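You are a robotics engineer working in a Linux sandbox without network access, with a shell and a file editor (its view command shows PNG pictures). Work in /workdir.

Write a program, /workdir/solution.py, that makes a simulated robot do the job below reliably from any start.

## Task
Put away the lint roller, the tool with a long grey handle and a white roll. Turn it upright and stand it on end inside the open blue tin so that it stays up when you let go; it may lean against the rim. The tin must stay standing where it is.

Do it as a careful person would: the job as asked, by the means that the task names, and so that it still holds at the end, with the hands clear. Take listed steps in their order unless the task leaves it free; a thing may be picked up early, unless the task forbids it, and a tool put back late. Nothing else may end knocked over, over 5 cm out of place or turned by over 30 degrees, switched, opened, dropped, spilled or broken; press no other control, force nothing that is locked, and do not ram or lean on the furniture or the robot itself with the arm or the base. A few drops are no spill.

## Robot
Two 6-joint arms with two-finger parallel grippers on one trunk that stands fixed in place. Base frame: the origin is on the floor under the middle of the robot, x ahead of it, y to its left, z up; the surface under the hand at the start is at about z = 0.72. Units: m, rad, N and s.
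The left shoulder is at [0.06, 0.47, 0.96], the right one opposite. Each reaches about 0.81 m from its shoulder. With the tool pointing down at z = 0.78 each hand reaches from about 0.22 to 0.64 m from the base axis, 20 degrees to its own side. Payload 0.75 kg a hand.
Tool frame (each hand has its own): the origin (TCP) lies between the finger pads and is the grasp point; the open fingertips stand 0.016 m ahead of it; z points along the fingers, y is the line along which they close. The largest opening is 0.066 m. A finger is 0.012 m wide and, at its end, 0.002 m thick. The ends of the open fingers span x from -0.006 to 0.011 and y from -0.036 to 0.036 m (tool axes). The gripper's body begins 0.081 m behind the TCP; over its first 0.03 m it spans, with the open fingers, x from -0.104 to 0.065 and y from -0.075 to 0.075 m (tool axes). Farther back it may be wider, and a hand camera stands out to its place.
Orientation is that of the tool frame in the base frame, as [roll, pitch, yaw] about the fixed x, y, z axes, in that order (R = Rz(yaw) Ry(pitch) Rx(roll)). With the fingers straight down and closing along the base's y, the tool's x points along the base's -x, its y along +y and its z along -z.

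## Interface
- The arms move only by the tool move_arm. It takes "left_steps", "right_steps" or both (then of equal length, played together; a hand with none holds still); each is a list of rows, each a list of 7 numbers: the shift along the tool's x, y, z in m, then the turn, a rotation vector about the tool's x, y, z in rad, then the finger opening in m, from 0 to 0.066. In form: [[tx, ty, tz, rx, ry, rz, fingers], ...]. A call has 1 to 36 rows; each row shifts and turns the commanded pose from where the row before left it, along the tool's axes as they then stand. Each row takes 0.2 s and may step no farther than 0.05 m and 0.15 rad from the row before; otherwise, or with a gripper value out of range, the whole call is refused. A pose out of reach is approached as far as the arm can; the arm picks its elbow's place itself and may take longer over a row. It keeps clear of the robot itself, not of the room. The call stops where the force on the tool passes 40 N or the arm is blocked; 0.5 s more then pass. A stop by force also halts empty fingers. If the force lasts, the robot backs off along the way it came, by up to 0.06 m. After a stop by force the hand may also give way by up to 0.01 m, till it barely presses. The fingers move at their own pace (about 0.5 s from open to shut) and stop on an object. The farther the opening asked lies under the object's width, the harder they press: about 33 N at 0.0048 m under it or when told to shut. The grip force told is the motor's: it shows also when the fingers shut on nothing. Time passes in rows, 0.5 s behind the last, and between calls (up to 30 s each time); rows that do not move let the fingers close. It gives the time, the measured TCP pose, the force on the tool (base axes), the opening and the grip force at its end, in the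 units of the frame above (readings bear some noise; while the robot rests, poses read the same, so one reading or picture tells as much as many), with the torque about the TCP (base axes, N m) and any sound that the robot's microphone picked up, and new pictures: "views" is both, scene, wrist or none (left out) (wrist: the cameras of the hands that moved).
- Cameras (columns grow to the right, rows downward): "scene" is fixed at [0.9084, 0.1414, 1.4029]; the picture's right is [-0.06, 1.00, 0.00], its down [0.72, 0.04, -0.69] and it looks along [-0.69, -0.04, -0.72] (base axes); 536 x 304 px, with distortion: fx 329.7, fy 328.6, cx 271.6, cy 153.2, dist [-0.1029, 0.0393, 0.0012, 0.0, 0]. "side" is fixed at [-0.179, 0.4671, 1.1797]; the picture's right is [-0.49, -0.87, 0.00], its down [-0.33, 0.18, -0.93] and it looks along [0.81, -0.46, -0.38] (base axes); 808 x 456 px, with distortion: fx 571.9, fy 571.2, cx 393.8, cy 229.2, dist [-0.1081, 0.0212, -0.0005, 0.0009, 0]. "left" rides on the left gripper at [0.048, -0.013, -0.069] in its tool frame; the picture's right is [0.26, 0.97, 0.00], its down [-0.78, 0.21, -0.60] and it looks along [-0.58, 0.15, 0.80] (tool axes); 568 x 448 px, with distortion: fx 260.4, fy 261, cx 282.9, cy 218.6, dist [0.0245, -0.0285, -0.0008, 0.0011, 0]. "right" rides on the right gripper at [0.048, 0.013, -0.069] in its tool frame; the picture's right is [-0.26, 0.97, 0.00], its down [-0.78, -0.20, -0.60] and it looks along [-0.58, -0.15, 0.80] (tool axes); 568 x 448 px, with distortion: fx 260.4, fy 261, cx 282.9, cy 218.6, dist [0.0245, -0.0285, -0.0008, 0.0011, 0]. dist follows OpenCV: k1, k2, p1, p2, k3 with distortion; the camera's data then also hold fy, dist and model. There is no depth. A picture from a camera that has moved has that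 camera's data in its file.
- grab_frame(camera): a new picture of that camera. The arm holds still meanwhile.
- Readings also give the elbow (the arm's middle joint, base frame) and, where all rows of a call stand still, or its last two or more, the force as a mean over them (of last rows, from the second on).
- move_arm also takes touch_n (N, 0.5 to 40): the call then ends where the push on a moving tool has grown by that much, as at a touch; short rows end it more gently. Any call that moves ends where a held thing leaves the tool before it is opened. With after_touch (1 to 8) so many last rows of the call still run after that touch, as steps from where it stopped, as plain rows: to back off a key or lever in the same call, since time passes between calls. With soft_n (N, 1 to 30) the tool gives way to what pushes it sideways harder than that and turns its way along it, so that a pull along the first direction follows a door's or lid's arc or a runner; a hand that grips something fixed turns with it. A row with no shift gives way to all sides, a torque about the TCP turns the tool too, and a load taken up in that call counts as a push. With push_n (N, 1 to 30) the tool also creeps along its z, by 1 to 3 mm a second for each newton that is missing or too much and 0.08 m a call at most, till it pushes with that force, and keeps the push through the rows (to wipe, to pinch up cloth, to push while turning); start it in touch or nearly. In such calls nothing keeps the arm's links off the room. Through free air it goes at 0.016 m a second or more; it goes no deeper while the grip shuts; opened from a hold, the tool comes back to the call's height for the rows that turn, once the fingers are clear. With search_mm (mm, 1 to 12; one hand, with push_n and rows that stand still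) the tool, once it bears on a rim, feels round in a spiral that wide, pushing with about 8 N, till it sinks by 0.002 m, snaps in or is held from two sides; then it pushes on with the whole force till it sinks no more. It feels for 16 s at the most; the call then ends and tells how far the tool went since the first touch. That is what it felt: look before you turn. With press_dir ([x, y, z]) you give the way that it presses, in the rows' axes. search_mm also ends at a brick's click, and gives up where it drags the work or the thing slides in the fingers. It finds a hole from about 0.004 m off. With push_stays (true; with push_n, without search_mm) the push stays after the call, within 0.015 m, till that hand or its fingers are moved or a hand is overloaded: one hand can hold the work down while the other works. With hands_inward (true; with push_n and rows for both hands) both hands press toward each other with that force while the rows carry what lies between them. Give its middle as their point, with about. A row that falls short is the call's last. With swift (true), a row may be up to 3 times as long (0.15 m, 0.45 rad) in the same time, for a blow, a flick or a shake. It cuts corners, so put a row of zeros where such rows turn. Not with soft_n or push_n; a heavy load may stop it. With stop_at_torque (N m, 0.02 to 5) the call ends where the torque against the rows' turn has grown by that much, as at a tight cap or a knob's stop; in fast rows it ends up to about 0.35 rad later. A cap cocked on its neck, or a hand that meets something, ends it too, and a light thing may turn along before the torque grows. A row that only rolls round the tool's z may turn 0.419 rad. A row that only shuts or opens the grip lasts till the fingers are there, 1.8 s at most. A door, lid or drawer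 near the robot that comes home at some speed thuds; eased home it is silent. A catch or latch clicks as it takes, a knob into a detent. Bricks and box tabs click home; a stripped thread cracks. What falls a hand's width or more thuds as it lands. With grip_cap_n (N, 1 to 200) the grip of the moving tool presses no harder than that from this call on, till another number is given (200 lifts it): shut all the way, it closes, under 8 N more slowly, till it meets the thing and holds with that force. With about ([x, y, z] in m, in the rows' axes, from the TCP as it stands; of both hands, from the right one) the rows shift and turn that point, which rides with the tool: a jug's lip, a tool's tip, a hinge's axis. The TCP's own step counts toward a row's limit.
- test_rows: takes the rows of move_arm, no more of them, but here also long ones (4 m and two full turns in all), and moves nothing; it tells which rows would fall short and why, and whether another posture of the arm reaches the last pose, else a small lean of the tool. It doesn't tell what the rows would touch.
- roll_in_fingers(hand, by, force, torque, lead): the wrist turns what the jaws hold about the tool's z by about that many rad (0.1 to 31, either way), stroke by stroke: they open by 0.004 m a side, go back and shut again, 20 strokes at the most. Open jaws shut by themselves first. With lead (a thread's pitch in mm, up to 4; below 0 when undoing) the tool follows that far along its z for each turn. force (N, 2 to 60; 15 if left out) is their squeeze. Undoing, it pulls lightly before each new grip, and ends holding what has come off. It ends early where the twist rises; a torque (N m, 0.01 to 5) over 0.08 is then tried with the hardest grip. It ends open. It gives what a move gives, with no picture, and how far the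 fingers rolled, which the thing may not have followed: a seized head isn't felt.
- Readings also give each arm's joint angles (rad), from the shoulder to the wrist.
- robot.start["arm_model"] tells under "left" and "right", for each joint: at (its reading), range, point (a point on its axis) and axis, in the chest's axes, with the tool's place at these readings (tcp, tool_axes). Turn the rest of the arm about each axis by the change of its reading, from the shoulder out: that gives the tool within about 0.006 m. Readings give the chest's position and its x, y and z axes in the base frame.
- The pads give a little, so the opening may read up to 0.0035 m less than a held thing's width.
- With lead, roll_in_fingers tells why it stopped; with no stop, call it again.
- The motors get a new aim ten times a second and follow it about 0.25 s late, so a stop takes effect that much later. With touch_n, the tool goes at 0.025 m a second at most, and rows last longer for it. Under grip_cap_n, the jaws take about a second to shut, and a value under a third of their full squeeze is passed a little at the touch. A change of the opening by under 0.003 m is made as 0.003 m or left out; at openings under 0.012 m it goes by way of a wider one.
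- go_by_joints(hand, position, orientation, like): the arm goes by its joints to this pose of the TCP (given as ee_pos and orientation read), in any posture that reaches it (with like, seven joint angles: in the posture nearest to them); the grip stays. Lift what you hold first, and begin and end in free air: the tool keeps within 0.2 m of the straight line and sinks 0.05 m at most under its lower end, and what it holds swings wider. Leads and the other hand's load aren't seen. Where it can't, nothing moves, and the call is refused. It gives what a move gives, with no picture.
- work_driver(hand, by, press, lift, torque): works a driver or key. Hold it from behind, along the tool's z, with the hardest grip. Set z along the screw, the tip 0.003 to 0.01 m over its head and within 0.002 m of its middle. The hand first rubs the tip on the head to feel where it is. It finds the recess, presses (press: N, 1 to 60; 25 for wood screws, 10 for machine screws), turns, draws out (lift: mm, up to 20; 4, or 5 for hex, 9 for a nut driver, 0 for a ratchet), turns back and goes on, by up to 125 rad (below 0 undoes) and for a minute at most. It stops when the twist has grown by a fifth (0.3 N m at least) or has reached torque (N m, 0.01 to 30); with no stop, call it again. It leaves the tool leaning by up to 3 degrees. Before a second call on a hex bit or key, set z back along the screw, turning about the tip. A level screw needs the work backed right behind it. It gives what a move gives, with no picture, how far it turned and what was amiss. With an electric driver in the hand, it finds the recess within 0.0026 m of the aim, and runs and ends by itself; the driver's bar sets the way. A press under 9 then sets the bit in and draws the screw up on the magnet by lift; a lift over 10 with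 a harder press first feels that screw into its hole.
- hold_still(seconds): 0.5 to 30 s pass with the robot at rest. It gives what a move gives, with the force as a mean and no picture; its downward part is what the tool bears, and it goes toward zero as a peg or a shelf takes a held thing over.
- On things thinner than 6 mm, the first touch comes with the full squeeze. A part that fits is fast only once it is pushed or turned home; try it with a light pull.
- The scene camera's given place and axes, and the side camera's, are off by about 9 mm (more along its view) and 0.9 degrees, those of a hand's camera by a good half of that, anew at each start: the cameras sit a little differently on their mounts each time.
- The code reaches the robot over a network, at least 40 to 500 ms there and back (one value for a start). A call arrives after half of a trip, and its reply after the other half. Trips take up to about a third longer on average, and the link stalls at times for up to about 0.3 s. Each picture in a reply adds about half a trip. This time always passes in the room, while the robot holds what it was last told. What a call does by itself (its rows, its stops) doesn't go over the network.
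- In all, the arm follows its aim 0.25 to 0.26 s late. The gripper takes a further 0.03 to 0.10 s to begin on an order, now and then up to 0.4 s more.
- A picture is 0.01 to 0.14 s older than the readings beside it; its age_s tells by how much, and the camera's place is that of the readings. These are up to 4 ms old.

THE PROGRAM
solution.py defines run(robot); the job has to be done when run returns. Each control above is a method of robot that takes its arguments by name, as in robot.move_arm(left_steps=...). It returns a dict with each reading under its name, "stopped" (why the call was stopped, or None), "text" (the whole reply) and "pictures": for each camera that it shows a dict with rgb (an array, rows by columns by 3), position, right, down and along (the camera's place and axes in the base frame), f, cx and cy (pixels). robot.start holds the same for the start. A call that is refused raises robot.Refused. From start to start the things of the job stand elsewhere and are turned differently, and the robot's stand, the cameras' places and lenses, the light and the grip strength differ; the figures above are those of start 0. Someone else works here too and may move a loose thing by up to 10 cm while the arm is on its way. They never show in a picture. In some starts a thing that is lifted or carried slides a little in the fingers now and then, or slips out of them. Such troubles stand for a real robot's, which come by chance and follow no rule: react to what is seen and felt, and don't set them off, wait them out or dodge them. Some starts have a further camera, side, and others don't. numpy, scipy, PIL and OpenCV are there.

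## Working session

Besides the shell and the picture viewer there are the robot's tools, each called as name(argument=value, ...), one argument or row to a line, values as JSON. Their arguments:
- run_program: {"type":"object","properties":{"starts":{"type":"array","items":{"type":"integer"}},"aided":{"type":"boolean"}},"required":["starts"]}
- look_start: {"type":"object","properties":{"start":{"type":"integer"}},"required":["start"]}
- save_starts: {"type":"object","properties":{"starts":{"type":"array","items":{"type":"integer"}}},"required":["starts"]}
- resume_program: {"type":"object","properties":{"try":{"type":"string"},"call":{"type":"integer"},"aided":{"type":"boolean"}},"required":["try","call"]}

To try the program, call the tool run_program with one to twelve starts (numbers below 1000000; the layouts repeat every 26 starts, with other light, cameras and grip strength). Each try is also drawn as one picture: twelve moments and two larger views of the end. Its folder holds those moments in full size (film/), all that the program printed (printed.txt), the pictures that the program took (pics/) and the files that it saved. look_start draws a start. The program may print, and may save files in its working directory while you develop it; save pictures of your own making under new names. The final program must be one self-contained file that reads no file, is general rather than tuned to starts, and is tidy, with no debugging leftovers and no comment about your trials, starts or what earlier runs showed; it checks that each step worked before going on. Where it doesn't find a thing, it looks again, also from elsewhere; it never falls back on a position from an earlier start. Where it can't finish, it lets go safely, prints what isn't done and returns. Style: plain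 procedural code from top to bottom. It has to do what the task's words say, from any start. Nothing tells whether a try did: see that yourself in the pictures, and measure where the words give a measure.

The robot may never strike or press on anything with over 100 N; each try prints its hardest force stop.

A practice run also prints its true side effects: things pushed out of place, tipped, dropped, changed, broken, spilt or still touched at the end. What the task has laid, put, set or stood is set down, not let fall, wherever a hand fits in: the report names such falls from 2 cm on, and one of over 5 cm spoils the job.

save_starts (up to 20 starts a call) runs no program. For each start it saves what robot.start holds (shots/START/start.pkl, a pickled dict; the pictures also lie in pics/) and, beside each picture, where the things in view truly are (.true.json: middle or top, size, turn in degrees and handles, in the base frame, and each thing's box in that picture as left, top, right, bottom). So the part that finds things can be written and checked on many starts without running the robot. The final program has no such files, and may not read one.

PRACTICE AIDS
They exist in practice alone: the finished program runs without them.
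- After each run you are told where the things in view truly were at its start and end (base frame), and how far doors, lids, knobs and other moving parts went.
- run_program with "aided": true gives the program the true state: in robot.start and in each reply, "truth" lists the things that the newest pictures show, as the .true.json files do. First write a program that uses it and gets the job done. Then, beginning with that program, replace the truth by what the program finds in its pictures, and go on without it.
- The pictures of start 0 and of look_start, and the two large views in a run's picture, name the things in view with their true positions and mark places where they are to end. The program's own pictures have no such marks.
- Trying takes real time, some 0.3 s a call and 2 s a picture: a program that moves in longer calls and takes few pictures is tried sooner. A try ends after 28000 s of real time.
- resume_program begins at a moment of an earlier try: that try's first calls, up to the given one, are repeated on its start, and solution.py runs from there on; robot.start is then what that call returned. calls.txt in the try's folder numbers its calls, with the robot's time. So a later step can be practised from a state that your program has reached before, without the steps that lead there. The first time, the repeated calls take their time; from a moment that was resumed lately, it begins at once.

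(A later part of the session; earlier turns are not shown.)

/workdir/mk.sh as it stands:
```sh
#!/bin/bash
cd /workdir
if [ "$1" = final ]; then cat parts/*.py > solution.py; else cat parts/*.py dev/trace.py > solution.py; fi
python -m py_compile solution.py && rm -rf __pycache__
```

```bash
cd /workdir && cat parts/2_vision.py
```

```text
# ---------------------------------------------------------------- pictures

def body(place, axes, doubt, pivot=(0, 0, 0), **more):
    """A rigid thing to be fitted. Doubt holds the spreads of its shift and of its turn about pivot."""
    return dict(place=np.array(place, float), axes=np.array(axes, float), doubt=np.array(doubt, float),
                pivot=np.array(pivot, float), moved=np.zeros(6), **more)


def pivot_of(thing):
    return thing["place"] + thing["axes"] @ thing["pivot"]


def nudge(thing, step):
    pivot = pivot_of(thing) + step[:3]
    thing["axes"] = turn(step[3:]) @ thing["axes"]
    thing["place"] = pivot - thing["axes"] @ thing["pivot"]
    thing["moved"] = thing["moved"] + step


def colour_maps(picture):
    """How much each pixel looks like the tin, the roller, the roll, a finger or bare wood."""
    def above(values, threshold, width):
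        return np.clip((values - threshold) / width + 0.5, 0, 1).astype(np.float32)

    rgb = cv2.GaussianBlur(picture["rgb"].astype(np.float32), (0, 0), 0.6)
    tone = np.log((rgb[..., 2] + 5) / (rgb[..., 0] + 5))
    light = rgb.mean(2)
    woody = (tone < -0.45) & (light > 60)
    grey = (np.abs(tone + 0.1) < 0.3) & (light > 25)
    light /= np.median(light[woody]) if woody.any() else 130
    blueness = np.log((rgb[..., 2] + 5) / (rgb[..., 1] + 5)) - 0.1 * tone
    blueness -= np.median(blueness[grey]) if grey.any() else 0
    blue = above(blueness, 0.17, 0.07) * (tone > -0.25)
    pale = above(tone, -0.37, 0.16) * (1 - blue) * above(light, 0.6, 0.2)
    wood = (tone < -0.45) & (light > 0.65) & (rgb[..., 1] > 0.45 * rgb[..., 0])
    return dict(rgb=rgb, blue=blue, pale=pale, white=pale * above(light, 0.95, 0.4),
                dark=1 - above(light, 0.55, 0.2), wood=ndimage.minimum_filter(wood, 3))


def camera_axes(picture):
    return np.column_stack([picture["right"], picture["down"], picture["along"]])


def fixed_view(picture):
    return body(picture["position"], camera_axes(picture), [0.006] * 3 + [0.01] * 3,
                picture=picture, maps=colour_maps(picture), slack=2)


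def hand_view(picture, tool, mount):
    """The view of a hand's camera, whose doubt is that of the tool's read pose."""
    tcp, tool_axes = tool
    place = picture["position"] + tool_axes @ mount[:3]
    axes = turn(tool_axes @ mount[3:]) @ camera_axes(picture)
    return body(place, axes, [0.005] * 3 + [0.045] * 3, (tcp - place) @ axes,
                picture=picture, maps=colour_maps(picture), slack=8)


def project(view, points):
    """Pixels of points, and whether they are in the picture."""
    lens = view["picture"]
    local = (points - view["place"]) @ view["axes"]
    depth = np.maximum(local[..., 2], 1e-3)
    x, y = np.clip(local[..., 0] / depth, -1.4, 1.4), np.clip(local[..., 1] / depth, -1.1, 1.1)
    k1, k2, p1, p2, k3 = lens.get("dist", np.zeros(5))
    rr = x * x + y * y
    gain = 1 + rr * (k1 + rr * (k2 + rr * k3))
    u = lens["f"] * (x * gain + 2 * p1 * x * y + p2 * (rr + 2 * x * x)) + lens["cx"]
    v = lens.get("fy", lens["f"]) * (y * gain + p1 * (rr + 2 * y * y) + 2 * p2 * x * y) + lens["cy"]
    rows, columns = lens["rgb"].shape[:2]
    inside = (local[..., 2] > 0.01) & (u > 0) & (u < columns - 1) & (v > 0) & (v < rows - 1)
    return np.stack([u, v], -1), inside


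def colour_at(view, colour, points):
    """The colour map at the points' pixels, and 0 outside the picture."""
    pixels, inside = project(view, points)
    pixels = np.rint(pixels * inside[..., None]).astype(int)
    return view["maps"][colour][pixels[..., 1], pixels[..., 0]] * inside


# ---------------------------------------------------------------- outline fitting

ON_TABLE_DOUBT = [0.05, 0.05, 0.001, 0.02, 0.02, 0.5]
FREE_DOUBT = [0.008, 0.008, 0.008, 0.15, 0.15, 0.15]


def tin_model(foot):
    return body(foot, np.eye(3), [0.05, 0.05, 0.001, 0.004, 0.004, 0.004], colour="blue",
                wall=(TIN_RADIUS, 0.0, TIN_HEIGHT), profile=[])


def roller_model(end, axis, doubt):
    return body(end, frame(axis, [0.3, 0.2, 0.5]), doubt, [0, 0, WAIST], colour="pale",
                wall=(ROLL_RADIUS, *ROLL_SPAN), profile=HANDLE)


def round_outline(thing, eye):
    """The outline of a round solid seen from eye: points, outward normals, and how far it is flattened there."""
    axis = thing["axes"][:, 2]
    axes = frame(axis, eye - thing["place"])
    away, _, height = (eye - thing["place"]) @ axes
    radius, low, high = thing["wall"]
    rows = []
    for profile in ([(low, radius, radius), (high, radius, radius)], thing["profile"]):
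        for start, stop in zip(np.array(profile), np.array(profile[1:])):
            length, growth, _ = stop - start
            count = int(np.ceil(np.hypot(length, growth) / 0.005))
            for s, r, least in np.linspace(start, stop, 2 * count + 1)[1::2]:
                cos = (r + growth / length * (height - s)) / away
                for sin in np.sqrt(1 - cos * cos) * np.array([1, -1]) if abs(cos) < 1 else []:
                    rows.append([r * cos, r * sin, s, cos, sin, -growth / length, r - least])
    # Where a rim passes before or behind the handle's neck, it is no part of the outline.
    for s, outward, neck in ((low, -1, 0), (high, 1, thing["profile"][0][1] if thing["profile"] else 0)):
        for angle in np.linspace(0, 2 * np.pi, 40, endpoint=False):
            cos, sin = np.cos(angle), np.sin(angle)
            side_faces, end_faces = away * cos - radius, outward * (height - s)
            if side_faces * end_faces < 0 and radius * abs(sin) >= neck * (1 - radius * cos / away):
                rows.append([radius * cos, radius * sin, s, cos, sin, outward * abs(side_faces / end_faces), 0])
    rows = np.array(rows)
    return thing["place"] + rows[:, :3] @ axes.T, unit(rows[:, 3:6]) @ axes.T, rows[:, 6]


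def finger_outline(eye):
    """The same for the ends of the open fingers, in the tool's frame."""
    points, normals = [], []
    for side in (1, -1):
        flip = np.array([1, side, 1])
        for start, stop in FINGER_EDGES:
            line = np.linspace(start, stop, 12) * flip
            normal = unit(np.cross(line[-1] - line[0], line[0] - eye))
            points.append(line[1:-1])
            normals += [normal * np.sign(normal @ (line[0] - FINGER_CORE * flip))] * 10
    return np.vstack(points), np.array(normals), np.zeros(len(normals))


def hidden_by(thing, points, eye):
    """Whether the thing's cylinder wall stands between the points and eye."""
    radius, low, high = thing["wall"]
    start, ray = (points - thing["place"]) @ thing["axes"], unit(eye - points) @ thing["axes"]
    a = (ray[:, :2] ** 2).sum(1) + 1e-9
    b = (start[:, :2] * ray[:, :2]).sum(1)
    square = b * b - a * ((start[:, :2] ** 2).sum(1) - (radius - 0.001) ** 2)
    hidden = np.zeros(len(points), bool)
    for sign in (1, -1):
        way = (sign * np.sqrt(np.maximum(square, 0)) - b) / a
        station = start[:, 2] + way * ray[:, 2]
        hidden |= (square > 0) & (way > 0.002) & (station > low) & (station < high)
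    return hidden


def find_edges(view, colour, points, normals, reach):
    """How far out along each normal the colour ends, how clear that edge is, and a pixel's size there."""
    pixels, _ = project(view, points)
    way = project(view, points + 0.001 * normals)[0] - pixels
    pixel = 0.001 / np.maximum(np.linalg.norm(way, axis=1), 0.05)
    offsets = np.maximum(0.5 * pixel, reach / 12)[:, None] * np.arange(-20, 21)
    lines = (pixels[:, None] + offsets[..., None] * way[:, None] / 0.001).astype(np.float32)

    def along(image):
        return cv2.remap(image, lines, None, cv2.INTER_LINEAR, borderMode=cv2.BORDER_REPLICATE)

    fall = ndimage.correlate1d(along(view["maps"][colour]), np.array([0, 1, 1, 1, 0, 0, 0, -1, -1, -1, 0]) / 3, axis=1)
    liking = np.exp(-0.5 * (offsets / np.maximum(reach, 2 * pixel)[:, None]) ** 2)
    best = (fall * liking).argmax(1)
    change = (np.gradient(along(view["maps"]["rgb"]), axis=1) ** 2).sum(2) + 1e-6
    near = change ** 2 * (np.abs(np.arange(41) - best[:, None]) <= 4)
    return (near * offsets).sum(1) / near.sum(1), fall[np.arange(len(best)), best], pixel


def fit(views, things, hints=None):
    """Move things and cameras till the outlines lie on the pictures' edges.

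    hints maps (view number, thing number) to the shift at which that view shows the thing. Each
    such pair has two unknowns of its own: the blur of its edges and how flat the thing looks. Each
    thing gets "seen": for each view, the number of outline points that lie on an edge.
    """
    bodies = views + things
    pairs = list(itertools.product(range(len(views)), range(len(things))))
    first = 6 * len(bodies)
    looks = np.zeros((len(pairs), 2))
    prior = np.concatenate([b["doubt"] for b in bodies] + [[0.4, 0.3]] * len(pairs)) ** -2.0
    reaches = [0.012, 0.012, 0.012, 0.008, 0.008, 0.005, 0.005, 0.003, 0.002, 0.002]
    for reach in ([None] if hints else []) + reaches:
        matrix = np.diag(prior)
        pull = -prior * np.concatenate([b["moved"] for b in bodies] + list(looks))
        for thing in things:
            thing["seen"] = np.zeros(len(views))
        for number, (v, t) in enumerate(pairs):
            view, thing = views[v], things[t]
            if hints is not None and (v, t) not in hints:
                continue
            eye = view["place"]
            points, normals, flat = round_outline(thing, eye) if "wall" in thing else finger_outline(eye)
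            points = points - (0.4 + looks[number, 1]) * flat[:, None] * normals
            shown = project(view, points)[1]
            for other in things:
                if "wall" in other:
                    shown &= ~hidden_by(other, points, eye)
            points, normals, flat = points[shown], normals[shown], flat[shown]
            if len(points) < 8:
                continue
            if reach is None:
                miss, pixel = normals @ hints[v, t], np.full(len(points), 0.002)
                weight = np.full(len(points), 0.008 ** -2)
            else:
                miss, clear, pixel = find_edges(view, thing["colour"], points, normals, reach)
                spread = np.maximum(pixel, reach / 3)
                weight = (clear > 0.4) / (1 + (miss / spread) ** 2) ** 2 / spread ** 2
                thing["seen"][v] = ((clear > 0.4) & (np.abs(miss) < np.maximum(1.5 * pixel, 0.001))).sum()
            slopes = np.zeros((len(points), len(prior)))
            for index, sign in ((v, -1), (len(views) + t, 1)):
                lever = np.cross(points - pivot_of(bodies[index]), normals)
                slopes[:, 6 * index:6 * index + 6] = sign * np.hstack([normals, lever])
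            slopes[:, first + 2 * number:first + 2 * number + 2] = np.c_[pixel, -flat]
            matrix += slopes.T @ (slopes * weight[:, None])
            pull += slopes.T @ (weight * miss)
        step = np.linalg.solve(matrix, pull)
        for index, b in enumerate(bodies):
            nudge(b, step[6 * index:6 * index + 6])
        looks[:, 1] = np.clip(looks[:, 1] + step[first + 1::2], -0.7, 0.9)


def mount_error(picture, tool):
    """The shift and turn of a hand's camera on its mount, from the open fingers; None if they are unclear."""
    tcp, tool_axes = tool
    view = body((picture["position"] - tcp) @ tool_axes, tool_axes.T @ camera_axes(picture),
                [0.004] * 3 + [0.006] * 3, picture=picture, maps=colour_maps(picture))
    fingers = body([0, 0, 0], np.eye(3), [1e-5] * 6, colour="dark")
    fit([view], [fingers])
    return view["moved"] if fingers["seen"][0] >= 50 else None


# ---------------------------------------------------------------- searching

def likeness(view, probes, origins, axes):
    """How well a view shows a solid at each of these places.

    A probe is a colour, a weight and spots (station, sideways, toward the camera).
    """
    side = unit(np.cross(axes, view["place"] - origins))
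    basis = np.stack([np.broadcast_to(axes, side.shape), side, np.cross(side, axes)], -2)
    return sum(weight * colour_at(view, colour, origins[..., None, :] + np.array(points) @ basis).mean(-1)
               for colour, weight, points in probes)


def spots(stations, sideways):
    return [(s, a, 0.0) for s in stations for a in sideways]


TIN_PROBES = [("blue", 0.6, spots((0.02, 0.055, 0.09), (-0.034, 0, 0.034))),
              ("blue", 0.4, [(0.0, 0, 0.033), (TIN_HEIGHT, 0, -0.033)]),
              ("blue", -0.7, spots((0.02, 0.055, 0.09), (-0.058, 0.058))),
              ("blue", -0.5, [(-0.006, 0, 0.058), (TIN_HEIGHT + 0.006, 0, -0.058)])]
ROLLER_PROBES = [("white", 0.55, spots((0.012, 0.04, 0.068, 0.096), (-0.016, 0, 0.016))),
                 ("pale", 0.45, spots((0.125, 0.145, 0.165, 0.185, 0.205), (0,))),
                 ("pale", -0.6, spots((0.015, 0.055, 0.095), (-0.038, 0.038)) + spots((-0.035,), (0,))),
                 ("pale", -0.6, spots((0.15, 0.175, 0.2), (-0.025, 0.025)) + spots((0.24,), (0,)))]
GRID = np.stack(np.meshgrid(np.arange(0.2, 0.9, 0.01), np.arange(-0.55, 0.7, 0.01), [0.0], indexing="ij"), -1)[:, :, 0]
YAWS = np.radians(np.arange(0, 360, 10))


def agreed_cell(views, scores):
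    """The cell (x, y, way) that the views agree on, their vote, and each view's own cell near it."""
    widened = [ndimage.maximum_filter(score, (2 * view["slack"] + 1,) * 2 + (3,), mode=("constant", "constant", "wrap"))
               for view, score in zip(views, scores)]
    votes = sum(np.maximum(score - 0.4, 0) for score in widened) + 0.05 * sum(np.maximum(s, 0) for s in scores)
    cell = np.unravel_index(votes.argmax(), votes.shape)
    own = {}
    for v, (score, wide) in enumerate(zip(scores, widened)):
        if wide[cell] > 0.5:
            peaks = np.argwhere(score == wide[cell])
            own[v] = tuple(peaks[np.abs(peaks[:, :2] - cell[:2]).max(1).argmin()])
    return cell, own


def search_foot(views, probes):
    """Where on the table an upright thing stands, and the shift at which each view shows it, if any does."""
    feet = GRID + TABLE_Z * UP
    cell, own = agreed_cell(views, [likeness(view, probes, feet, UP)[..., None] for view in views])
    return feet[cell[:2]], {v: feet[c[:2]] - feet[cell[:2]] for v, c in own.items()}


def search_tin(views):
    """The standing tin and the shift at which each view shows it, or None."""
    foot, shifts = search_foot(views, TIN_PROBES)
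    return (tin_model(foot), shifts) if shifts else None


def search_roller_on_end(views):
    """The same for a roller that stands on the table."""
    foot, shifts = search_foot(views, ROLLER_PROBES)
    return (roller_model(foot, UP, ON_TABLE_DOUBT), shifts) if shifts else None


def search_lying_roller(views):
    """The same for a roller that lies on the table."""
    middles = GRID + (TABLE_Z + ROLL_RADIUS) * UP
    axes = np.array([heading(yaw) for yaw in YAWS])
    scores = []
    for view in views:
        score = np.zeros(GRID.shape[:2] + YAWS.shape)
        pale = ndimage.maximum_filter(colour_at(view, "pale", middles), 3) > 0.5
        score[pale] = likeness(view, ROLLER_PROBES, middles[pale][:, None] - 0.09 * axes, axes)
        scores.append(score)
    cell, own = agreed_cell(views, scores)
    shifts = {v: middles[c[:2]] - middles[cell[:2]] for v, c in own.items()}
    axis = axes[cell[2]]
    return (roller_model(middles[cell[:2]] - 0.09 * axis, axis, ON_TABLE_DOUBT), shifts) if own else None


def search_roller_near(views, roller):
    """The same for a roller that is about where it was seen before."""
    end, axis = roller["place"], roller["axes"][:, 2]
    shifts = {}
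    for v, view in enumerate(views):
        steps = np.arange(-0.024, 0.025, 0.004)
        grid = np.array(list(itertools.product(steps, steps, [0.0])))
        score = likeness(view, ROLLER_PROBES, end + grid, axis) - np.linalg.norm(grid, axis=1)
        if score.max() > 0.25:
            shifts[v] = grid[ndimage.uniform_filter(score.reshape(len(steps), -1), 3).argmax()]
    return (roller_model(end, axis, ON_TABLE_DOUBT), shifts) if shifts else None


def likeliest_roller(views, ends, axes, penalty):
    """The roller at the one of these places that the views show best."""
    best = (sum(likeness(view, ROLLER_PROBES, ends, axes) for view in views) - penalty).argmax()
    return roller_model(ends[best], axes[best], FREE_DOUBT)


def search_held_roller(views, tool, grip, swivel, drift):
    """The roller in the fingers. It may have slid or swivelled, and the tool drifted from its read pose."""
    across = unit(np.cross(grip[1], [0, 1, 0]))
    turns = np.array([[0, angle, 0] + twist * across
                      for angle in np.arange(-swivel, swivel + 0.01, 0.06) for twist in np.arange(-0.12, 0.13, 0.06)])
    slides = np.array([along * grip[1] + deeper * across + [0, aside, 0] for along in np.arange(-0.036, 0.025, 0.012)
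                       for deeper, aside in itertools.product(np.arange(-drift, drift + 0.001, 0.008), repeat=2)])
    axes = tool[1] @ Rotation.from_rotvec(turns).as_matrix()
    ends = tool[0] + (grip[0] + slides) @ axes.transpose(0, 2, 1)
    penalty = 0.3 * np.linalg.norm(turns, axis=1)[:, None] + 3 * np.linalg.norm(slides, axis=1)
    return likeliest_roller(views, ends.reshape(-1, 3), np.repeat(axes @ grip[1], len(slides), 0), penalty.ravel())


def search_standing_roller(views, tin):
    """The roller on the tin's floor, upright or leaning."""
    slopes = np.array(list(itertools.product(np.arange(-0.4, 0.41, 0.04), repeat=2)))
    offsets = np.array(list(itertools.product((-0.01, 0, 0.01), repeat=2)))
    slopes, offsets = np.repeat(slopes, len(offsets), 0), np.tile(offsets, (len(slopes), 1))
    ends = tin["place"] + np.c_[offsets - 0.04 * slopes, TIN_FLOOR + 0.015 * np.linalg.norm(slopes, axis=1)]
    return likeliest_roller(views, ends, unit(np.c_[slopes, np.ones(len(slopes))]), np.linalg.norm(slopes, axis=1))


def fit_found(views, found):
    """Fit what the searches found, on copies; gives the views, and each thing or None."""
    views, things = [dict(view) for view in views], [entry and dict(entry[0]) for entry in found]
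    hints = {(v, t): hint for t, entry in enumerate(filter(None, found)) for v, hint in entry[1].items()}
    if hints:
        fit(views, list(filter(None, things)), hints)
    return [views] + [thing if thing and thing["seen"].max() >= 25 else None for thing in things]


def as_placed(thing, views):
    """A search's result for a thing that the views need no shift to show."""
    return thing, {v: np.zeros(3) for v in range(len(views))}


def best_roller(fits):
    """Of these fits of views, tin and roller, the first, unless clearly more of another's outline is borne out."""
    return max(fits, key=lambda result: result[2]["seen"].sum() + 10 * (result is fits[0]) if result[2] else 0)
```

```bash
cd /workdir && for s in 12 17 62; do echo "=== $s"; python dev/brief.py runs/037_start$s | cut -c1-200 | head -90; done
```

```text
=== 12
== runs/037_start12
   #7 survey (array([127, 113, 131, 105]), 'err', array([-2., -4., -1.])) TRUE c [0.581, 0.238, 0.746] yaw -147.0 tilt 0 
   plan 1.2s cost 15.4 left shape [ 0.131 -20.001 1. ] side -10 twist -1.26 direct False failed 0
   #13 lying [ 71 127  89] [ 0.8  1.5 -3.3 -0.8  2.   0.9]
   #19 lying [ 70 113  86] [ 0.9  2.4 -3.7 -1.   2.1  1. ]
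   #24 lying [64 99 67] [ 0.7  2.  -2.8 -0.9  1.5  1.2]
   #27 shut 0.0217 31.6
   #32 held slant -23 st 0.127 gap 0.0217 e-f [-127  259   86] seen [ 92 108  76] relerr [-4. -5. -2.] tilt 0
   #39 held slant -14 st 0.126 gap 0.0217 e-f [-28 231  78] seen [ 99 109  78] relerr [ 2.  2. -1.] tilt 23
   #44 held slant -13 st 0.126 gap 0.0217 e-f [-31 238  50] seen [ 99 106  82] relerr [ 1.  0. -1.] tilt 23
   #57 survey (array([130, 121, 125, 111]), 'err', array([6., 0., 0.])) TRUE c [0.509, 0.066, 0.746] yaw 51.0 tilt 18 
   plan 0.3s cost 5.6 right shape [ 0.155 26.002 1. ] side 0 twist 3.12 direct True failed 0
   #63 lying [ 83 119 110] [-1.1 -1.6 -2.4  0.2 -0.3  0.4]
   #69 lying [ 80  85 110] [ 0.4 -1.3 -1.5 -0.4  0.1  0.4]
   #74 lying [ 64  83 108] [ 0.4 -1.  -0.5 -0.5  0.4  0. ]
   #77 shut 0.0253 31.5
   #82 held slant 25 st 0.162 gap 0.0253 e-f [-41 239  75] seen [94 99 98] relerr [3. 3. 0.] tilt 17
   !! STOP stopped in row 14 (right hand): the held thing left the tool; the commanded pose is now the measured one
   #83 travel r dp [ -32.   54. -223.] st 0.556
   #92 survey (array([127, 121, 131, 104]), 'err', array([ 5., -1., -1.])) TRUE c [0.502, 0.058, 0.746] yaw 68.0 tilt 18 
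   plan 0.3s cost 3.1 right shape [ 0.131 26.002 1. ] side 10 twist 2.82 direct True failed 0
   #98 lying [ 82 126 105] [-0.3 -1.7 -2.7 -0.2  0.1  0.4]
   #104 lying [ 82 119 104] [-0.4 -0.7 -2.2  0.3 -0.1  0.5]
   #109 lying [ 77  86 103] [-0.4 -1.1 -1.5 -0.   0.   0.4]
   #112 shut 0.0225 32.2
   !! STOP stopped in row 12 (right hand): the held thing left the tool; the commanded pose is now the measured one
   #124 survey (array([130, 121, 132, 103]), 'err', array([ 5.,  0., -1.])) TRUE c [0.508, 0.054, 0.746] yaw 64.0 tilt 0 
   plan 0.3s cost 5.2 right shape [ 0.141 26.002 1. ] side 0 twist 2.77 direct True failed 1
   #130 lying [ 84 127 103] [-0.6 -0.7 -2.8 -0.1  0.1  0.5]
   #136 lying [ 77  95 105] [-0.5 -0.5 -2.1 -0.1  0.1  0.5]
   #141 lying [ 71  90 104] [-0.5 -0.2 -0.9 -0.6  0.3  0.3]
   #145 shut 0.023 31.8
   !! STOP stopped in row 11 (right hand): the held thing left the tool; the commanded pose is now the measured one
   #157 survey (array([133, 122, 131, 106]), 'err', array([ 5.,  0., -1.])) TRUE c [0.514, 0.052, 0.746] yaw 62.0 tilt 0 
   plan 0.3s cost 6.0 right shape [ 0.131 26.002 1. ] side 20 twist 3.14 direct True failed 2
   #163 lying [ 94 133 106] [-0.  -1.5 -1.4 -0.1 -0.   0.3]
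   #169 lying [ 74 130 102] [-0.5 -1.2 -1.2 -0.1  0.1  0.4]
   #174 lying [ 64 102 105] [-0.3 -0.7 -0.9  0.1 -0.   0.5]
   #177 shut 0.021 32.3
   #183 held slant 20 st 0.141 gap 0.021 e-f [-66 243  88] seen [ 83 119  90] relerr [-1.  4. -2.] tilt 8
   #193 held slant 21 st 0.138 gap 0.0208 e-f [  5  -3 172] seen [ 60 109  79] relerr [ 0. -0. -4.] tilt 92
   #198 held slant 20 st 0.138 gap 0.0208 e-f [  0  -2 134] seen [ 78 109  80] relerr [ 0.  1. -4.] tilt 90
   #203 held slant 20 st 0.140 gap 0.0208 e-f [-2  0 82] seen [ 62 104  66] relerr [-1.  1. -6.] tilt 90
   #208 held slant 20 st 0.139 gap 0.0208 e-f [-2  0 31] seen [46 73 61] relerr [ 0.  1. -5.] tilt 90
   #213 held slant 21 st 0.139 gap 0.0208 e-f [-2  2  2] seen [50 67 57] relerr [ 0.  1. -4.] tilt 90
   #224 survey (array([ 0, 72, 64, 47]), 'err', array([ 4.,  0., -3.])) TRUE c [0.612, -0.083, 0.832] yaw 178.0 tilt 90 
   max F (33.0, 0.574)
=== 17
== runs/037_start17
   #9 survey (array([114,  87, 128, 115]), 'err', array([ 6., -3., -1.])) TRUE c [0.582, 0.365, 0.746] yaw -169.0 tilt 0 mounts ['right']
   plan 0.3s cost 8.7 left shape [0.131 0. 1. ] side 10 twist -0.47 direct True failed 0
   #16 lying [ 73 122 109] [ 2.4 -3.1 -2.6 -0.3 -4.6  1.4]
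   #22 lying [ 75 106  96] [ 3.4 -1.5 -3.6  0.5 -4.2  1.2]
   #27 lying [ 69 101  80] [ 3.  -1.8 -3.9  0.6 -2.9  2.3]
   #31 shut 0.0219 27.0
   !! STOP stopped in row 11 (left hand): the held thing left the tool; the commanded pose is now the measured one
   #42 survey (array([117,  78, 130, 116]), 'err', array([ 3., -3., -1.])) TRUE c [0.587, 0.37, 0.746] yaw -172.0 tilt 18 
   plan 4.5s cost 10.2 left shape [ 0.131 -20.001 -1. ] side 20 twist 2.39 direct False failed 1
   #48 lying [122 103 108] [ 2.6 -5.5 -4.6 -2.2 -0.9  0.4]
   #53 lying [125 116 114] [ 2.6 -5.8 -2.8 -2.1 -1.3  0. ]
   #59 lying [115 104 108] [ 1.6 -5.8 -3.7 -1.  -1.6 -0.5]
   #64 lying [ 86  95 101] [ 2.1 -5.5 -2.3  0.1 -2.  -0.2]
   #67 shut 0.021 27.7
   #72 held slant -19 st 0.122 gap 0.021 e-f [ 49 380  88] seen [ 47 103  72] relerr [-3.  4. -2.] tilt 18
   #79 held slant -17 st 0.124 gap 0.021 e-f [146 366  89] seen [ 74  81 108] relerr [ 0.  4. -2.] tilt 31
   #84 held slant -17 st 0.123 gap 0.021 e-f [137 374  51] seen [ 97  80 103] relerr [ 0.  4. -1.] tilt 32
   #97 survey (array([117, 118, 124, 122]), 'err', array([ 8.,  1., -1.])) TRUE c [0.51, 0.256, 0.746] yaw 54.0 tilt 36 
   plan 0.4s cost 0.8 left shape [ 0.131 26.002 1. ] side 0 twist 1.27 direct True failed 0
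   #103 lying [ 81 112 121] [-0.  -6.2 -4.1 -2.2  0.1  0.1]
   #109 lying [ 74 103 110] [-0.4 -5.8 -4.4 -1.6  0.7  0.4]
   #114 lying [54 94 93] [-0.9 -6.6 -4.9 -0.6  0.6  0.8]
   #117 shut 0.0205 26.8
   !! STOP stopped in row 12 (left hand): the held thing left the tool; the commanded pose is now the measured one
   #127 survey (array([123, 110, 127, 115]), 'err', array([ 8.,  0., -1.])) TRUE c [0.521, 0.244, 0.746] yaw 49.0 tilt 90 
   plan 0.4s cost 0.8 left shape [ 0.131 26.002 1. ] side 0 twist 1.35 direct True failed 0
   #133 lying [ 81 115 114] [ 0.7 -6.8 -4.8 -2.2 -0.3 -0.3]
   #138 lying [ 91 122 122] [ 1.2 -6.7 -4.4 -2.7  0.1  0.2]
   #144 lying [ 68 105 109] [ 0.1 -6.8 -4.6 -1.5  0.4  0.1]
   #149 lying [62 85 85] [-0.3 -6.  -3.1 -1.5  1.3  0.6]
   #152 shut 0.0179 27.4
   #157 held slant 32 st 0.127 gap 0.0179 e-f [169 345  78] seen [31 91 92] relerr [ 2.  4. -1.] tilt 90
   #163 held slant 40 st 0.125 gap 0.0165 e-f [ 91 239 174] seen [  0 114  87] relerr [-1.  0. -5.] tilt 94
   #170 held slant 40 st 0.122 gap 0.0165 e-f [ -6  -1 165] seen [ 63 117 111] relerr [ 1.  0. -4.] tilt 89
   #175 held slant 40 st 0.122 gap 0.0165 e-f [  0  -1 138] seen [ 73 119 109] relerr [ 1. -1. -3.] tilt 90
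   #180 held slant 39 st 0.122 gap 0.0165 e-f [-1 -1 88] seen [ 66 117  79] relerr [ 0. -1. -3.] tilt 91
   #185 held slant 39 st 0.123 gap 0.0165 e-f [ 7  1 35] seen [53 84 58] relerr [ 0.  0. -4.] tilt 90
   #190 held slant 38 st 0.122 gap 0.0165 e-f [2 6 2] seen [41 70 48] relerr [ 0. -1. -3.] tilt 89
   #201 survey (array([58, 63, 66, 75]), 'err', array([ 7., -7., -2.])) TRUE c [0.434, -0.012, 0.832] yaw 35.0 tilt 90 
   max F (31.0, 0.578)
=== 62
== runs/037_start62
   #7 survey (array([121, 119, 126, 129]), 'err', array([ 2., -1.,  0.])) TRUE c [0.497, 0.074, 0.746] yaw 111.0 tilt 0 
   plan 3.0s cost 11.3 left shape [ 0.131 -20.001 -1. ] side 0 twist -2.53 direct False failed 0
   #13 lying [116 121 124] [ 1.2 -3.4 -4.6  2.4  1.  -2.5]
   #19 lying [ 88  90 107] [ 1.3 -4.  -3.   1.5  0.7 -2.6]
   #24 lying [57 69 99] [ 1.2 -4.4 -2.8  1.2  0.4 -1.5]
   #29 lying [ 55  62 102] [ 1.2 -3.8 -2.6  1.1  0.4 -1.6]
   #32 shut 0.0228 31.8
   #37 held slant -21 st 0.124 gap 0.0228 e-f [ -8 364  85] seen [87 51 99] relerr [-1.  2.  2.] tilt 0
   #43 held slant -19 st 0.129 gap 0.0228 e-f [103 337  87] seen [68 98 88] relerr [1. 2. 1.] tilt 11
   #48 held slant -18 st 0.129 gap 0.0228 e-f [ 98 335  51] seen [86 94 87] relerr [3. 3. 1.] tilt 11
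   #61 survey (array([128, 108, 125, 115]), 'err', array([ 4., -1.,  0.])) TRUE c [0.483, 0.07, 0.746] yaw 47.0 tilt 18 
   plan 0.3s cost 3.2 right shape [ 0.131 26.002 1. ] side -10 twist 3.10 direct True failed 0
   #67 lying [ 85  90 115] [ 0.8 -5.6 -0.3 -1.9 -0.1 -1. ]
   #73 lying [59 64 99] [ 2.9 -4.8  0.6 -1.3  0.5 -2.5]
   #78 lying [51 67 99] [ 2.2 -5.7 -0.3 -0.1  0.2 -3.4]
   #81 shut 0.0233 32.0
   !! STOP stopped in row 2 (right hand): the force on the tool passed its limit at 40 N (the readings are from after the stop); the commanded pose is now the measured one
   !! SHORT ["right hand out of reach, approached as far as the arm can: row 1 (row 1: the arm can't take that pose from this posture; short by 0.005 m and 0.017 rad)"]
   #94 held slant 26 st 0.137 gap 0.0226 e-f [  5  -3 172] seen [ 36 101  86] relerr [-1.  2. -3.] tilt 93
   #99 held slant 25 st 0.137 gap 0.0226 e-f [ -1   0 137] seen [ 61  91 105] relerr [ 0.  1. -2.] tilt 91
   #104 held slant 25 st 0.137 gap 0.0226 e-f [-2 -2 85] seen [50 88 91] relerr [ 0.  0. -3.] tilt 90
   #109 held slant 25 st 0.138 gap 0.0221 e-f [ 1 -2 35] seen [45 54 71] relerr [ 1. -1. -3.] tilt 90
   #114 held slant 26 st 0.138 gap 0.0221 e-f [1 1 4] seen [37 43 69] relerr [ 1.  0. -3.] tilt 90
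   #125 survey (array([ 5, 74, 41, 67]), 'err', array([10.,  0.,  1.])) TRUE c [0.465, -0.186, 0.832] yaw -113.0 tilt 90 
   max F (35.0, 0.575)
```

```bash
cd /workdir && cp -r parts dev/parts_v8 && ./mk.sh final && awk 'length>120' solution.py | wc -l && grep -n -i -E "truth|trace|debug|open\(|pickle|runs/|start [0-9]" solution.py; python -m pyflakes solution.py 2>&1 | head; wc -l solution.py
```

```text
0
python3.13: No module named pyflakes
1196 solution.py
```

run_program(
  starts=[104,105,106,107,108,109,110,111,112,113,114,115],
)

```text
start 104: the program ran to its end; ended at 228 s after 158 calls; force stops 0; side effects: none; picture: runs/038_start104/film.png
truly, at the start (base frame, m): lint roller middle [0.454, 0.186, 0.746], turned -178.0 degrees; tin pegs top [0.563, 0.044, 0.724], turned 173.0 degrees; radio tuning knob middle [0.466, 0.442, 0.776], turned to 0.0 degrees (shut 0.0, open 270.0); radio volume knob middle [0.461, 0.489, 0.776], turned to 0.0 degrees (shut 0.0, open 270.0); radio middle [0.507, 0.546, 0.816], turned -84.0 degrees; pegs tin middle [0.563, 0.044, 0.775], turned 173.0 degrees
truly, at the end (base frame, m): lint roller middle [0.563, 0.043, 0.832], turned -19.0 degrees; tin pegs top [0.563, 0.044, 0.724], turned 173.0 degrees
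truly, parts that move: radio tuning knob turns from 0 (shut) to 270 (open) degrees: 0 at the start, 0 to 0 on the way, 0 at the end; radio volume knob turns from 0 (shut) to 270 (open) degrees: 0 at the start, 0 to 0 on the way, 0 at the end; hand vacuum power button slides from 0 (shut) to 2 (open) mm: -0 at the start, -0 to -0 on the way, -0 at the end
The lint roller stands in the tin.

start 105: the program ran to its end; ended at 209 s after 140 calls; force stops 0; side effects: none; picture: runs/038_start105/film.png
truly, at the start (base frame, m): lint roller middle [0.435, 0.211, 0.746], turned -34.0 degrees; radio tuning knob middle [0.46, 0.444, 0.776], turned to 0.0 degrees (shut 0.0, open 270.0); pegs tin middle [0.573, -0.023, 0.775], turned -115.0 degrees; radio volume knob middle [0.455, 0.491, 0.776], turned to 0.0 degrees (shut 0.0, open 270.0); radio middle [0.501, 0.548, 0.816], turned -84.0 degrees; hand vacuum middle [0.64, -0.292, 0.796], turned -84.0 degrees; hand vacuum power button middle [0.648, -0.372, 0.872], slid to -0.0 (shut 0.0, open 0.002)
truly, at the end (base frame, m): lint roller middle [0.572, -0.026, 0.832], turned -121.0 degrees; radio tuning knob middle [0.46, 0.444, 0.776], turned to 0.0 degrees (shut 0.0, open 270.0)
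truly, parts that move: radio tuning knob turns from 0 (shut) to 270 (open) degrees: 0 at the start, 0 to 0 on the way, 0 at the end; radio volume knob turns from 0 (shut) to 270 (open) degrees: 0 at the start, 0 to 0 on the way, 0 at the end; hand vacuum power button slides from 0 (shut) to 2 (open) mm: -0 at the start, -0 to -0 on the way, -0 at the end
The lint roller stands in the tin.

start 106: the program ran to its end; ended at 114 s after 72 calls; force stops 0; side effects: none; picture: runs/038_start106/film.png
truly, at the start (base frame, m): lint roller middle [0.462, 0.329, 0.746], turned -90.0 degrees; tin pegs top [0.426, -0.065, 0.724], turned 4.0 degrees; pegs tin middle [0.426, -0.065, 0.775], turned 4.0 degrees; radio tuning knob middle [0.537, 0.439, 0.776], turned to 0.0 degrees (shut 0.0, open 270.0)
truly, at the end (base frame, m): lint roller middle [0.426, -0.063, 0.832], turned 129.0 degrees; tin pegs top [0.426, -0.065, 0.724], turned 4.0 degrees
truly, parts that move: radio tuning knob turns from 0 (shut) to 270 (open) degrees: 0 at the start, 0 to 0 on the way, 0 at the end; radio volume knob turns from 0 (shut) to 270 (open) degrees: 0 at the start, 0 to 0 on the way, 0 at the end; hand vacuum power button slides from 0 (shut) to 2 (open) mm: -0 at the start, -0 to -0 on the way, -0 at the end
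The lint roller stands in the tin.

start 107: the program ran to its end; ended at 110 s after 71 calls; force stops 0; side effects: none; picture: runs/038_start107/film.png
truly, at the start (base frame, m): lint roller middle [0.561, 0.057, 0.746], turned 4.0 degrees; tin pegs top [0.392, -0.046, 0.724], turned 83.0 degrees; pegs tin middle [0.392, -0.046, 0.775], turned 83.0 degrees; radio tuning knob middle [0.436, 0.341, 0.776], turned to 0.0 degrees (shut 0.0, open 270.0); radio volume knob middle [0.435, 0.388, 0.776], turned to 0.0 degrees (shut 0.0, open 270.0); radio middle [0.485, 0.441, 0.816], turned -88.0 degrees; hand vacuum middle [0.623, -0.404, 0.796], turned -88.0 degrees; hand vacuum power button middle [0.626, -0.485, 0.872], slid to -0.0 (shut 0.0, open 0.002)
truly, at the end (base frame, m): lint roller middle [0.391, -0.045, 0.832], turned 107.0 degrees; tin pegs top [0.392, -0.046, 0.724], turned 83.0 degrees; radio volume knob middle [0.435, 0.388, 0.776], turned to 0.0 degrees (shut 0.0, open 270.0); radio tuning knob middle [0.436, 0.341, 0.776], turned to 0.0 degrees (shut 0.0, open 270.0); radio middle [0.485, 0.441, 0.816], turned -88.0 degrees
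truly, parts that move: radio tuning knob turns from 0 (shut) to 270 (open) degrees: 0 at the start, 0 to 0 on the way, 0 at the end; radio volume knob turns from 0 (shut) to 270 (open) degrees: 0 at the start, 0 to 0 on the way, 0 at the end; hand vacuum power button slides from 0 (shut) to 2 (open) mm: -0 at the start, -0 to -0 on the way, -0 at the end
The lint roller stands in the tin.

start 108: the program ran to its end; ended at 196 s after 107 calls; force stops 0; side effects: none; picture: runs/038_start108/film.png
truly, at the start (base frame, m): lint roller middle [0.524, 0.254, 0.746], turned 98.0 degrees; tin pegs top [0.4, -0.005, 0.724], turned 87.0 degrees; pegs tin middle [0.4, -0.005, 0.775], turned 87.0 degrees; radio tuning knob middle [0.458, 0.488, 0.776], turned to 0.0 degrees (shut 0.0, open 270.0); radio volume knob middle [0.455, 0.535, 0.776], turned to 0.0 degrees (shut 0.0, open 270.0); radio middle [0.504, 0.59, 0.816], turned -87.0 degrees; hand vacuum middle [0.609, -0.254, 0.796], turned -87.0 degrees; hand vacuum power button middle [0.614, -0.334, 0.872], slid to -0.0 (shut 0.0, open 0.002)
truly, at the end (base frame, m): lint roller middle [0.403, -0.005, 0.832], turned 146.0 degrees; tin pegs top [0.4, -0.005, 0.724], turned 87.0 degrees
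truly, parts that move: radio tuning knob turns from 0 (shut) to 270 (open) degrees: 0 at the start, 0 to 0 on the way, 0 at the end; radio volume knob turns from 0 (shut) to 270 (open) degrees: 0 at the start, 0 to 0 on the way, 0 at the end; hand vacuum power button slides from 0 (shut) to 2 (open) mm: -0 at the start, -0 to -0 on the way, -0 at the end
The lint roller stands in the tin.

start 109: the program ran to its end; ended at 103 s after 78 calls; force stops 0; side effects: none; picture: runs/038_start109/film.png
truly, at the start (base frame, m): lint roller middle [0.449, 0.244, 0.746], turned 34.0 degrees; pegs tin middle [0.484, 0.084, 0.775], turned -76.0 degrees; radio tuning knob middle [0.46, 0.459, 0.776], turned to 0.0 degrees (shut 0.0, open 270.0); radio volume knob middle [0.457, 0.506, 0.776], turned to 0.0 degrees (shut 0.0, open 270.0); radio middle [0.504, 0.561, 0.816], turned -86.0 degrees
truly, at the end (base frame, m): lint roller middle [0.481, 0.081, 0.832], turned 133.0 degrees; tin pegs top [0.484, 0.084, 0.724], turned -76.0 degrees
truly, parts that move: radio tuning knob turns from 0 (shut) to 270 (open) degrees: 0 at the start, 0 to 0 on the way, 0 at the end; radio volume knob turns from 0 (shut) to 270 (open) degrees: 0 at the start, 0 to 0 on the way, 0 at the end; hand vacuum power button slides from 0 (shut) to 2 (open) mm: -0 at the start, -0 to -0 on the way, -0 at the end
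The lint roller stands in the tin.

start 110: the program ran to its end; ended at 104 s after 73 calls; force stops 0; side effects: none; picture: runs/038_start110/film.png
truly, at the start (base frame, m): lint roller middle [0.49, 0.184, 0.746], turned 167.0 degrees; tin pegs top [0.545, 0.008, 0.724], turned 85.0 degrees; pegs tin middle [0.545, 0.008, 0.775], turned 85.0 degrees; radio tuning knob middle [0.582, 0.348, 0.776], turned to 0.0 degrees (shut 0.0, open 270.0); radio volume knob middle [0.586, 0.394, 0.776], turned to 0.0 degrees (shut 0.0, open 270.0); radio middle [0.641, 0.442, 0.816], turned -94.0 degrees; hand vacuum middle [0.608, -0.407, 0.796], turned -94.0 degrees; hand vacuum power button middle [0.602, -0.487, 0.872], slid to -0.0 (shut 0.0, open 0.002)
truly, at the end (base frame, m): lint roller middle [0.546, 0.008, 0.832], turned 130.0 degrees; tin pegs top [0.545, 0.008, 0.724], turned 85.0 degrees
truly, parts that move: radio tuning knob turns from 0 (shut) to 270 (open) degrees: 0 at the start, 0 to 0 on the way, 0 at the end; radio volume knob turns from 0 (shut) to 270 (open) degrees: 0 at the start, 0 to 0 on the way, 0 at the end; hand vacuum power button slides from 0 (shut) to 2 (open) mm: -0 at the start, -0 to -0 on the way, -0 at the end
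The lint roller stands in the tin.

start 111: the program ran to its end; ended at 263 s after 173 calls; force stops 0; side effects: none; picture: runs/038_start111/film.png
truly, at the start (base frame, m): lint roller middle [0.539, 0.179, 0.746], turned 118.0 degrees; tin pegs top [0.459, -0.075, 0.724], turned -106.0 degrees; pegs tin middle [0.459, -0.075, 0.775], turned -106.0 degrees; radio tuning knob middle [0.498, 0.446, 0.776], turned to 0.0 degrees (shut 0.0, open 270.0); radio volume knob middle [0.493, 0.493, 0.776], turned to 0.0 degrees (shut 0.0, open 270.0); radio middle [0.538, 0.55, 0.816], turned -84.0 degrees
truly, at the end (base frame, m): lint roller middle [0.46, -0.073, 0.832], turned 79.0 degrees; tin pegs top [0.459, -0.075, 0.724], turned -106.0 degrees
truly, parts that move: radio tuning knob turns from 0 (shut) to 270 (open) degrees: 0 at the start, 0 to 0 on the way, 0 at the end; radio volume knob turns from 0 (shut) to 270 (open) degrees: 0 at the start, 0 to 0 on the way, 0 at the end; hand vacuum power button slides from 0 (shut) to 2 (open) mm: -0 at the start, -0 to -0 on the way, -0 at the end
The roller is not where it was; looking for it again.
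The lint roller stands in the tin.

start 112: the program ran to its end; ended at 114 s after 75 calls; force stops 0; side effects: none; picture: runs/038_start112/film.png
truly, at the start (base frame, m): lint roller middle [0.599, 0.217, 0.746], turned -109.0 degrees; tin pegs top [0.403, -0.015, 0.724], turned -19.0 degrees; pegs tin middle [0.403, -0.015, 0.775], turned -19.0 degrees; radio tuning knob middle [0.538, 0.405, 0.776], turned to 0.0 degrees (shut 0.0, open 270.0); radio volume knob middle [0.538, 0.452, 0.776], turned to 0.0 degrees (shut 0.0, open 270.0); radio middle [0.589, 0.504, 0.816], turned -90.0 degrees; hand vacuum power button middle [0.593, -0.39, 0.872], slid to -0.0 (shut 0.0, open 0.002); hand vacuum middle [0.592, -0.31, 0.796], turned -90.0 degrees
truly, at the end (base frame, m): lint roller middle [0.403, -0.014, 0.832], turned 168.0 degrees; tin pegs top [0.403, -0.015, 0.724], turned -19.0 degrees
truly, parts that move: radio tuning knob turns from 0 (shut) to 270 (open) degrees: 0 at the start, 0 to 0 on the way, 0 at the end; radio volume knob turns from 0 (shut) to 270 (open) degrees: 0 at the start, 0 to 0 on the way, 0 at the end; hand vacuum power button slides from 0 (shut) to 2 (open) mm: -0 at the start, -0 to -0 on the way, -0 at the end
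The lint roller stands in the tin.

start 113: the program ran to its end; ended at 135 s after 85 calls; force stops 0; side effects: none; picture: runs/038_start113/film.png
truly, at the start (base frame, m): lint roller middle [0.482, 0.274, 0.746], turned 134.0 degrees; tin pegs top [0.533, -0.079, 0.724], turned 89.0 degrees; radio tuning knob middle [0.595, 0.439, 0.776], turned to 0.0 degrees (shut 0.0, open 270.0); pegs tin middle [0.533, -0.079, 0.775], turned 89.0 degrees; radio middle [0.655, 0.533, 0.816], turned -95.0 degrees
truly, at the end (base frame, m): lint roller middle [0.536, -0.081, 0.832], turned -178.0 degrees; tin pegs top [0.533, -0.079, 0.724], turned 89.0 degrees; hand vacuum power button middle [0.563, -0.441, 0.872], slid to -0.0 (shut 0.0, open 0.002)
truly, parts that move: radio tuning knob turns from 0 (shut) to 270 (open) degrees: 0 at the start, 0 to 0 on the way, 0 at the end; hand vacuum power button slides from 0 (shut) to 2 (open) mm: -0 at the start, -0 to -0 on the way, -0 at the end; radio volume knob turns from 0 (shut) to 270 (open) degrees: 0 at the start, 0 to 0 on the way, 0 at the end
The roller is not where it was; looking for it again.
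The lint roller stands in the tin.

start 114: the program ran to its end; ended at 531 s after 292 calls; force stops 5, the hardest at 40 N; side effects: none; picture: runs/038_start114/film.png
truly, at the start (base frame, m): lint roller middle [0.497, 0.074, 0.746], turned 111.0 degrees; tin pegs top [0.465, -0.186, 0.724], turned -89.0 degrees; pegs tin middle [0.465, -0.186, 0.775], turned -89.0 degrees; hand vacuum power button middle [0.626, -0.439, 0.872], slid to -0.0 (shut 0.0, open 0.002); hand vacuum middle [0.626, -0.359, 0.796], turned -90.0 degrees; radio tuning knob middle [0.509, 0.391, 0.776], turned to 0.0 degrees (shut 0.0, open 270.0); radio volume knob middle [0.508, 0.438, 0.776], turned to 0.0 degrees (shut 0.0, open 270.0)
truly, at the end (base frame, m): lint roller middle [0.469, -0.185, 0.832], turned -58.0 degrees; tin pegs top [0.465, -0.186, 0.724], turned -89.0 degrees
truly, parts that move: hand vacuum power button slides from 0 (shut) to 2 (open) mm: -0 at the start, -0 to -0 on the way, -0 at the end; radio tuning knob turns from 0 (shut) to 270 (open) degrees: 0 at the start, 0 to 0 on the way, 0 at the end; radio volume knob turns from 0 (shut) to 270 (open) degrees: 0 at the start, 0 to 0 on the way, 0 at the end
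The roller is not where it was; looking for it again.
The lint roller stands in the tin.

start 115: the program ran to its end; ended at 114 s after 88 calls; force stops 0; side effects: none; picture: runs/038_start115/film.png
truly, at the start (base frame, m): lint roller middle [0.508, 0.169, 0.746], turned -29.0 degrees; tin pegs top [0.505, -0.081, 0.724], turned 28.0 degrees; pegs tin middle [0.505, -0.081, 0.775], turned 28.0 degrees; radio tuning knob middle [0.632, 0.367, 0.776], turned to 0.0 degrees (shut 0.0, open 270.0); radio volume knob middle [0.634, 0.414, 0.776], turned to 0.0 degrees (shut 0.0, open 270.0); radio middle [0.687, 0.464, 0.816], turned -92.0 degrees; hand vacuum power button middle [0.594, -0.462, 0.872], slid to -0.0 (shut 0.0, open 0.002); hand vacuum middle [0.597, -0.382, 0.796], turned -92.0 degrees
truly, at the end (base frame, m): lint roller middle [0.502, -0.08, 0.832], turned 132.0 degrees; tin pegs top [0.505, -0.081, 0.724], turned 28.0 degrees
truly, parts that move: radio tuning knob turns from 0 (shut) to 270 (open) degrees: 0 at the start, 0 to 0 on the way, 0 at the end; radio volume knob turns from 0 (shut) to 270 (open) degrees: 0 at the start, 0 to 0 on the way, 0 at the end; hand vacuum power button slides from 0 (shut) to 2 (open) mm: -0 at the start, -0 to -0 on the way, -0 at the end
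The lint roller stands in the tin.
```

```bash
cd /workdir && python dev/story.py runs/038_start* | cut -c1-260
```

```text
== runs/038_start104
   
   005 survey tin [0.567 0.04 ] roller [0.453 0.184] -178
   013_l 020_l 025_l 034_r 
   046 survey tin [0.567 0.038] roller [0.522 0.091] -171
   056_l 061_l 066_l 075_r 086_r 091_r 
   106 survey tin [0.568 0.04 ] roller [0.537 0.207] 56
   114_l 120_l 125_l 134_r 143_r 148_r 153_r 158_r 163_r 
   174 survey tin [0.562 0.039] roller not lying 
== runs/038_start105
   
   005 survey tin [ 0.57  -0.024] roller [0.436 0.208] -34
   014_l 021_l 026_l 035_r 
   048 survey tin [ 0.569 -0.023] roller [0.443 0.208] -31
   057_l 064_l 069_l 
   085 survey tin [ 0.571 -0.024] roller [0.463 0.236] -27
   093_l 099_l 104_l 113_r 123_r 128_r 133_r 138_r 143_r 
   155 survey tin [ 0.576 -0.016] roller not lying 
== runs/038_start106
   
   005 survey tin [ 0.425 -0.066] roller [0.461 0.325] -90
   013_l 020_l 025_l 034_r 046_r 051_r 057_r 063_r 068_r 
   080 survey tin [ 0.424 -0.059] roller not lying 
== runs/038_start107
   
   005 survey tin [ 0.386 -0.045] roller [0.559 0.059] 4
   013_l 020_l 025_l 034_r 044_r 049_r 055_r 060_r 066_r 
   079 survey tin [ 0.391 -0.04 ] roller not lying 
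== runs/038_start108
   
   005 survey tin [ 0.4   -0.011] roller [0.523 0.253] 99
   013_l 020_l 025_l 035_r 
   048 survey tin [ 0.401 -0.011] roller [0.495 0.249] -45
   057_l 064_l 069_l 079_r 089_r 094_r 099_r 104_r 109_r 
   121 survey tin [ 0.403 -0.017] roller not lying 
== runs/038_start109
   
   008 survey tin [0.485 0.079] roller [0.455 0.24 ] 34
   016_l 021_l 028_l 033_l 042_r 052_r 057_r 062_r 067_r 072_r 
   084 survey tin [0.48  0.078] roller not lying 
== runs/038_start110
   
   005 survey tin [0.547 0.006] roller [0.488 0.182] 167
   013_l 020_l 025_l 036_r 048_r 053_r 058_r 063_r 068_r 
   081 survey tin [0.551 0.014] roller not lying 
== runs/038_start111
   
   005 survey tin [ 0.469 -0.077] roller [0.552 0.181] 117
   013_l 
   023 survey tin [ 0.467 -0.078] roller [0.626 0.178] 124
   031_l 038_l 043_l 
   061 survey tin [ 0.468 -0.077] roller [0.627 0.177] 124
   069_l 074_l 079_l 088_r 095_r 100_r 
   115 survey tin [ 0.47  -0.077] roller [0.518 0.258] 59
   123_l 129_l 134_l 142_r 150_r 157_r 162_r 167_r 172_r 177_r 
   188 survey tin [ 0.461 -0.071] roller not lying 
== runs/038_start112
   
   005 survey tin [ 0.404 -0.015] roller [0.599 0.214] -109
   014_l 021_l 026_l 035_r 044_r 050_r 055_r 061_r 066_r 072_r 
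   084 survey tin [ 0.405 -0.014] roller not lying 
== runs/038_start113
   
   005 survey tin [ 0.528 -0.079] roller [0.472 0.273] 134
   013_l 
   023 survey tin [ 0.528 -0.08 ] roller [0.431 0.195] 129
   031_l 038_l 043_l 052_r 061_r 066_r 071_r 077_r 082_r 
   094 survey tin [ 0.531 -0.082] roller not lying 
== runs/038_start114
   
   006 survey tin [ 0.471 -0.192] roller [0.502 0.071] 112
   014_l 
   023 survey tin [ 0.471 -0.193] roller [0.552 0.098] 115
   031_l 038_l 043_l 052_r 060_r 066_r 
   081 survey tin [ 0.472 -0.193] roller [0.499 0.063] 48
   090_r 096_r 101_r 113_l 118_l 123_l 129_l 138_l 143_l 
   156 survey tin [ 0.471 -0.193] roller [0.497 0.013] 54
   165_r 171_r 176_r 181_r 
   195 survey tin [ 0.472 -0.193] roller [0.499 0.011] 49
   202_r 208_r 213_r 218_r 226_l 
   236 survey tin [ 0.471 -0.194] roller [0.488 0.002] 61
   244_r 250_r 255_r 263_l 268_l 274_l 281_l 286_l 291_l 296_l 301_l 
   311 survey tin [ 0.468 -0.191] roller not lying 
== runs/038_start115
   
   005 survey tin [ 0.498 -0.087] roller [0.506 0.161] -29
   014_l 021_l 026_l 035_r 044_r 052_r 057_r 062_r 067_r 072_r 077_r 082_r 
   094 survey tin [ 0.503 -0.091] roller not lying 
```

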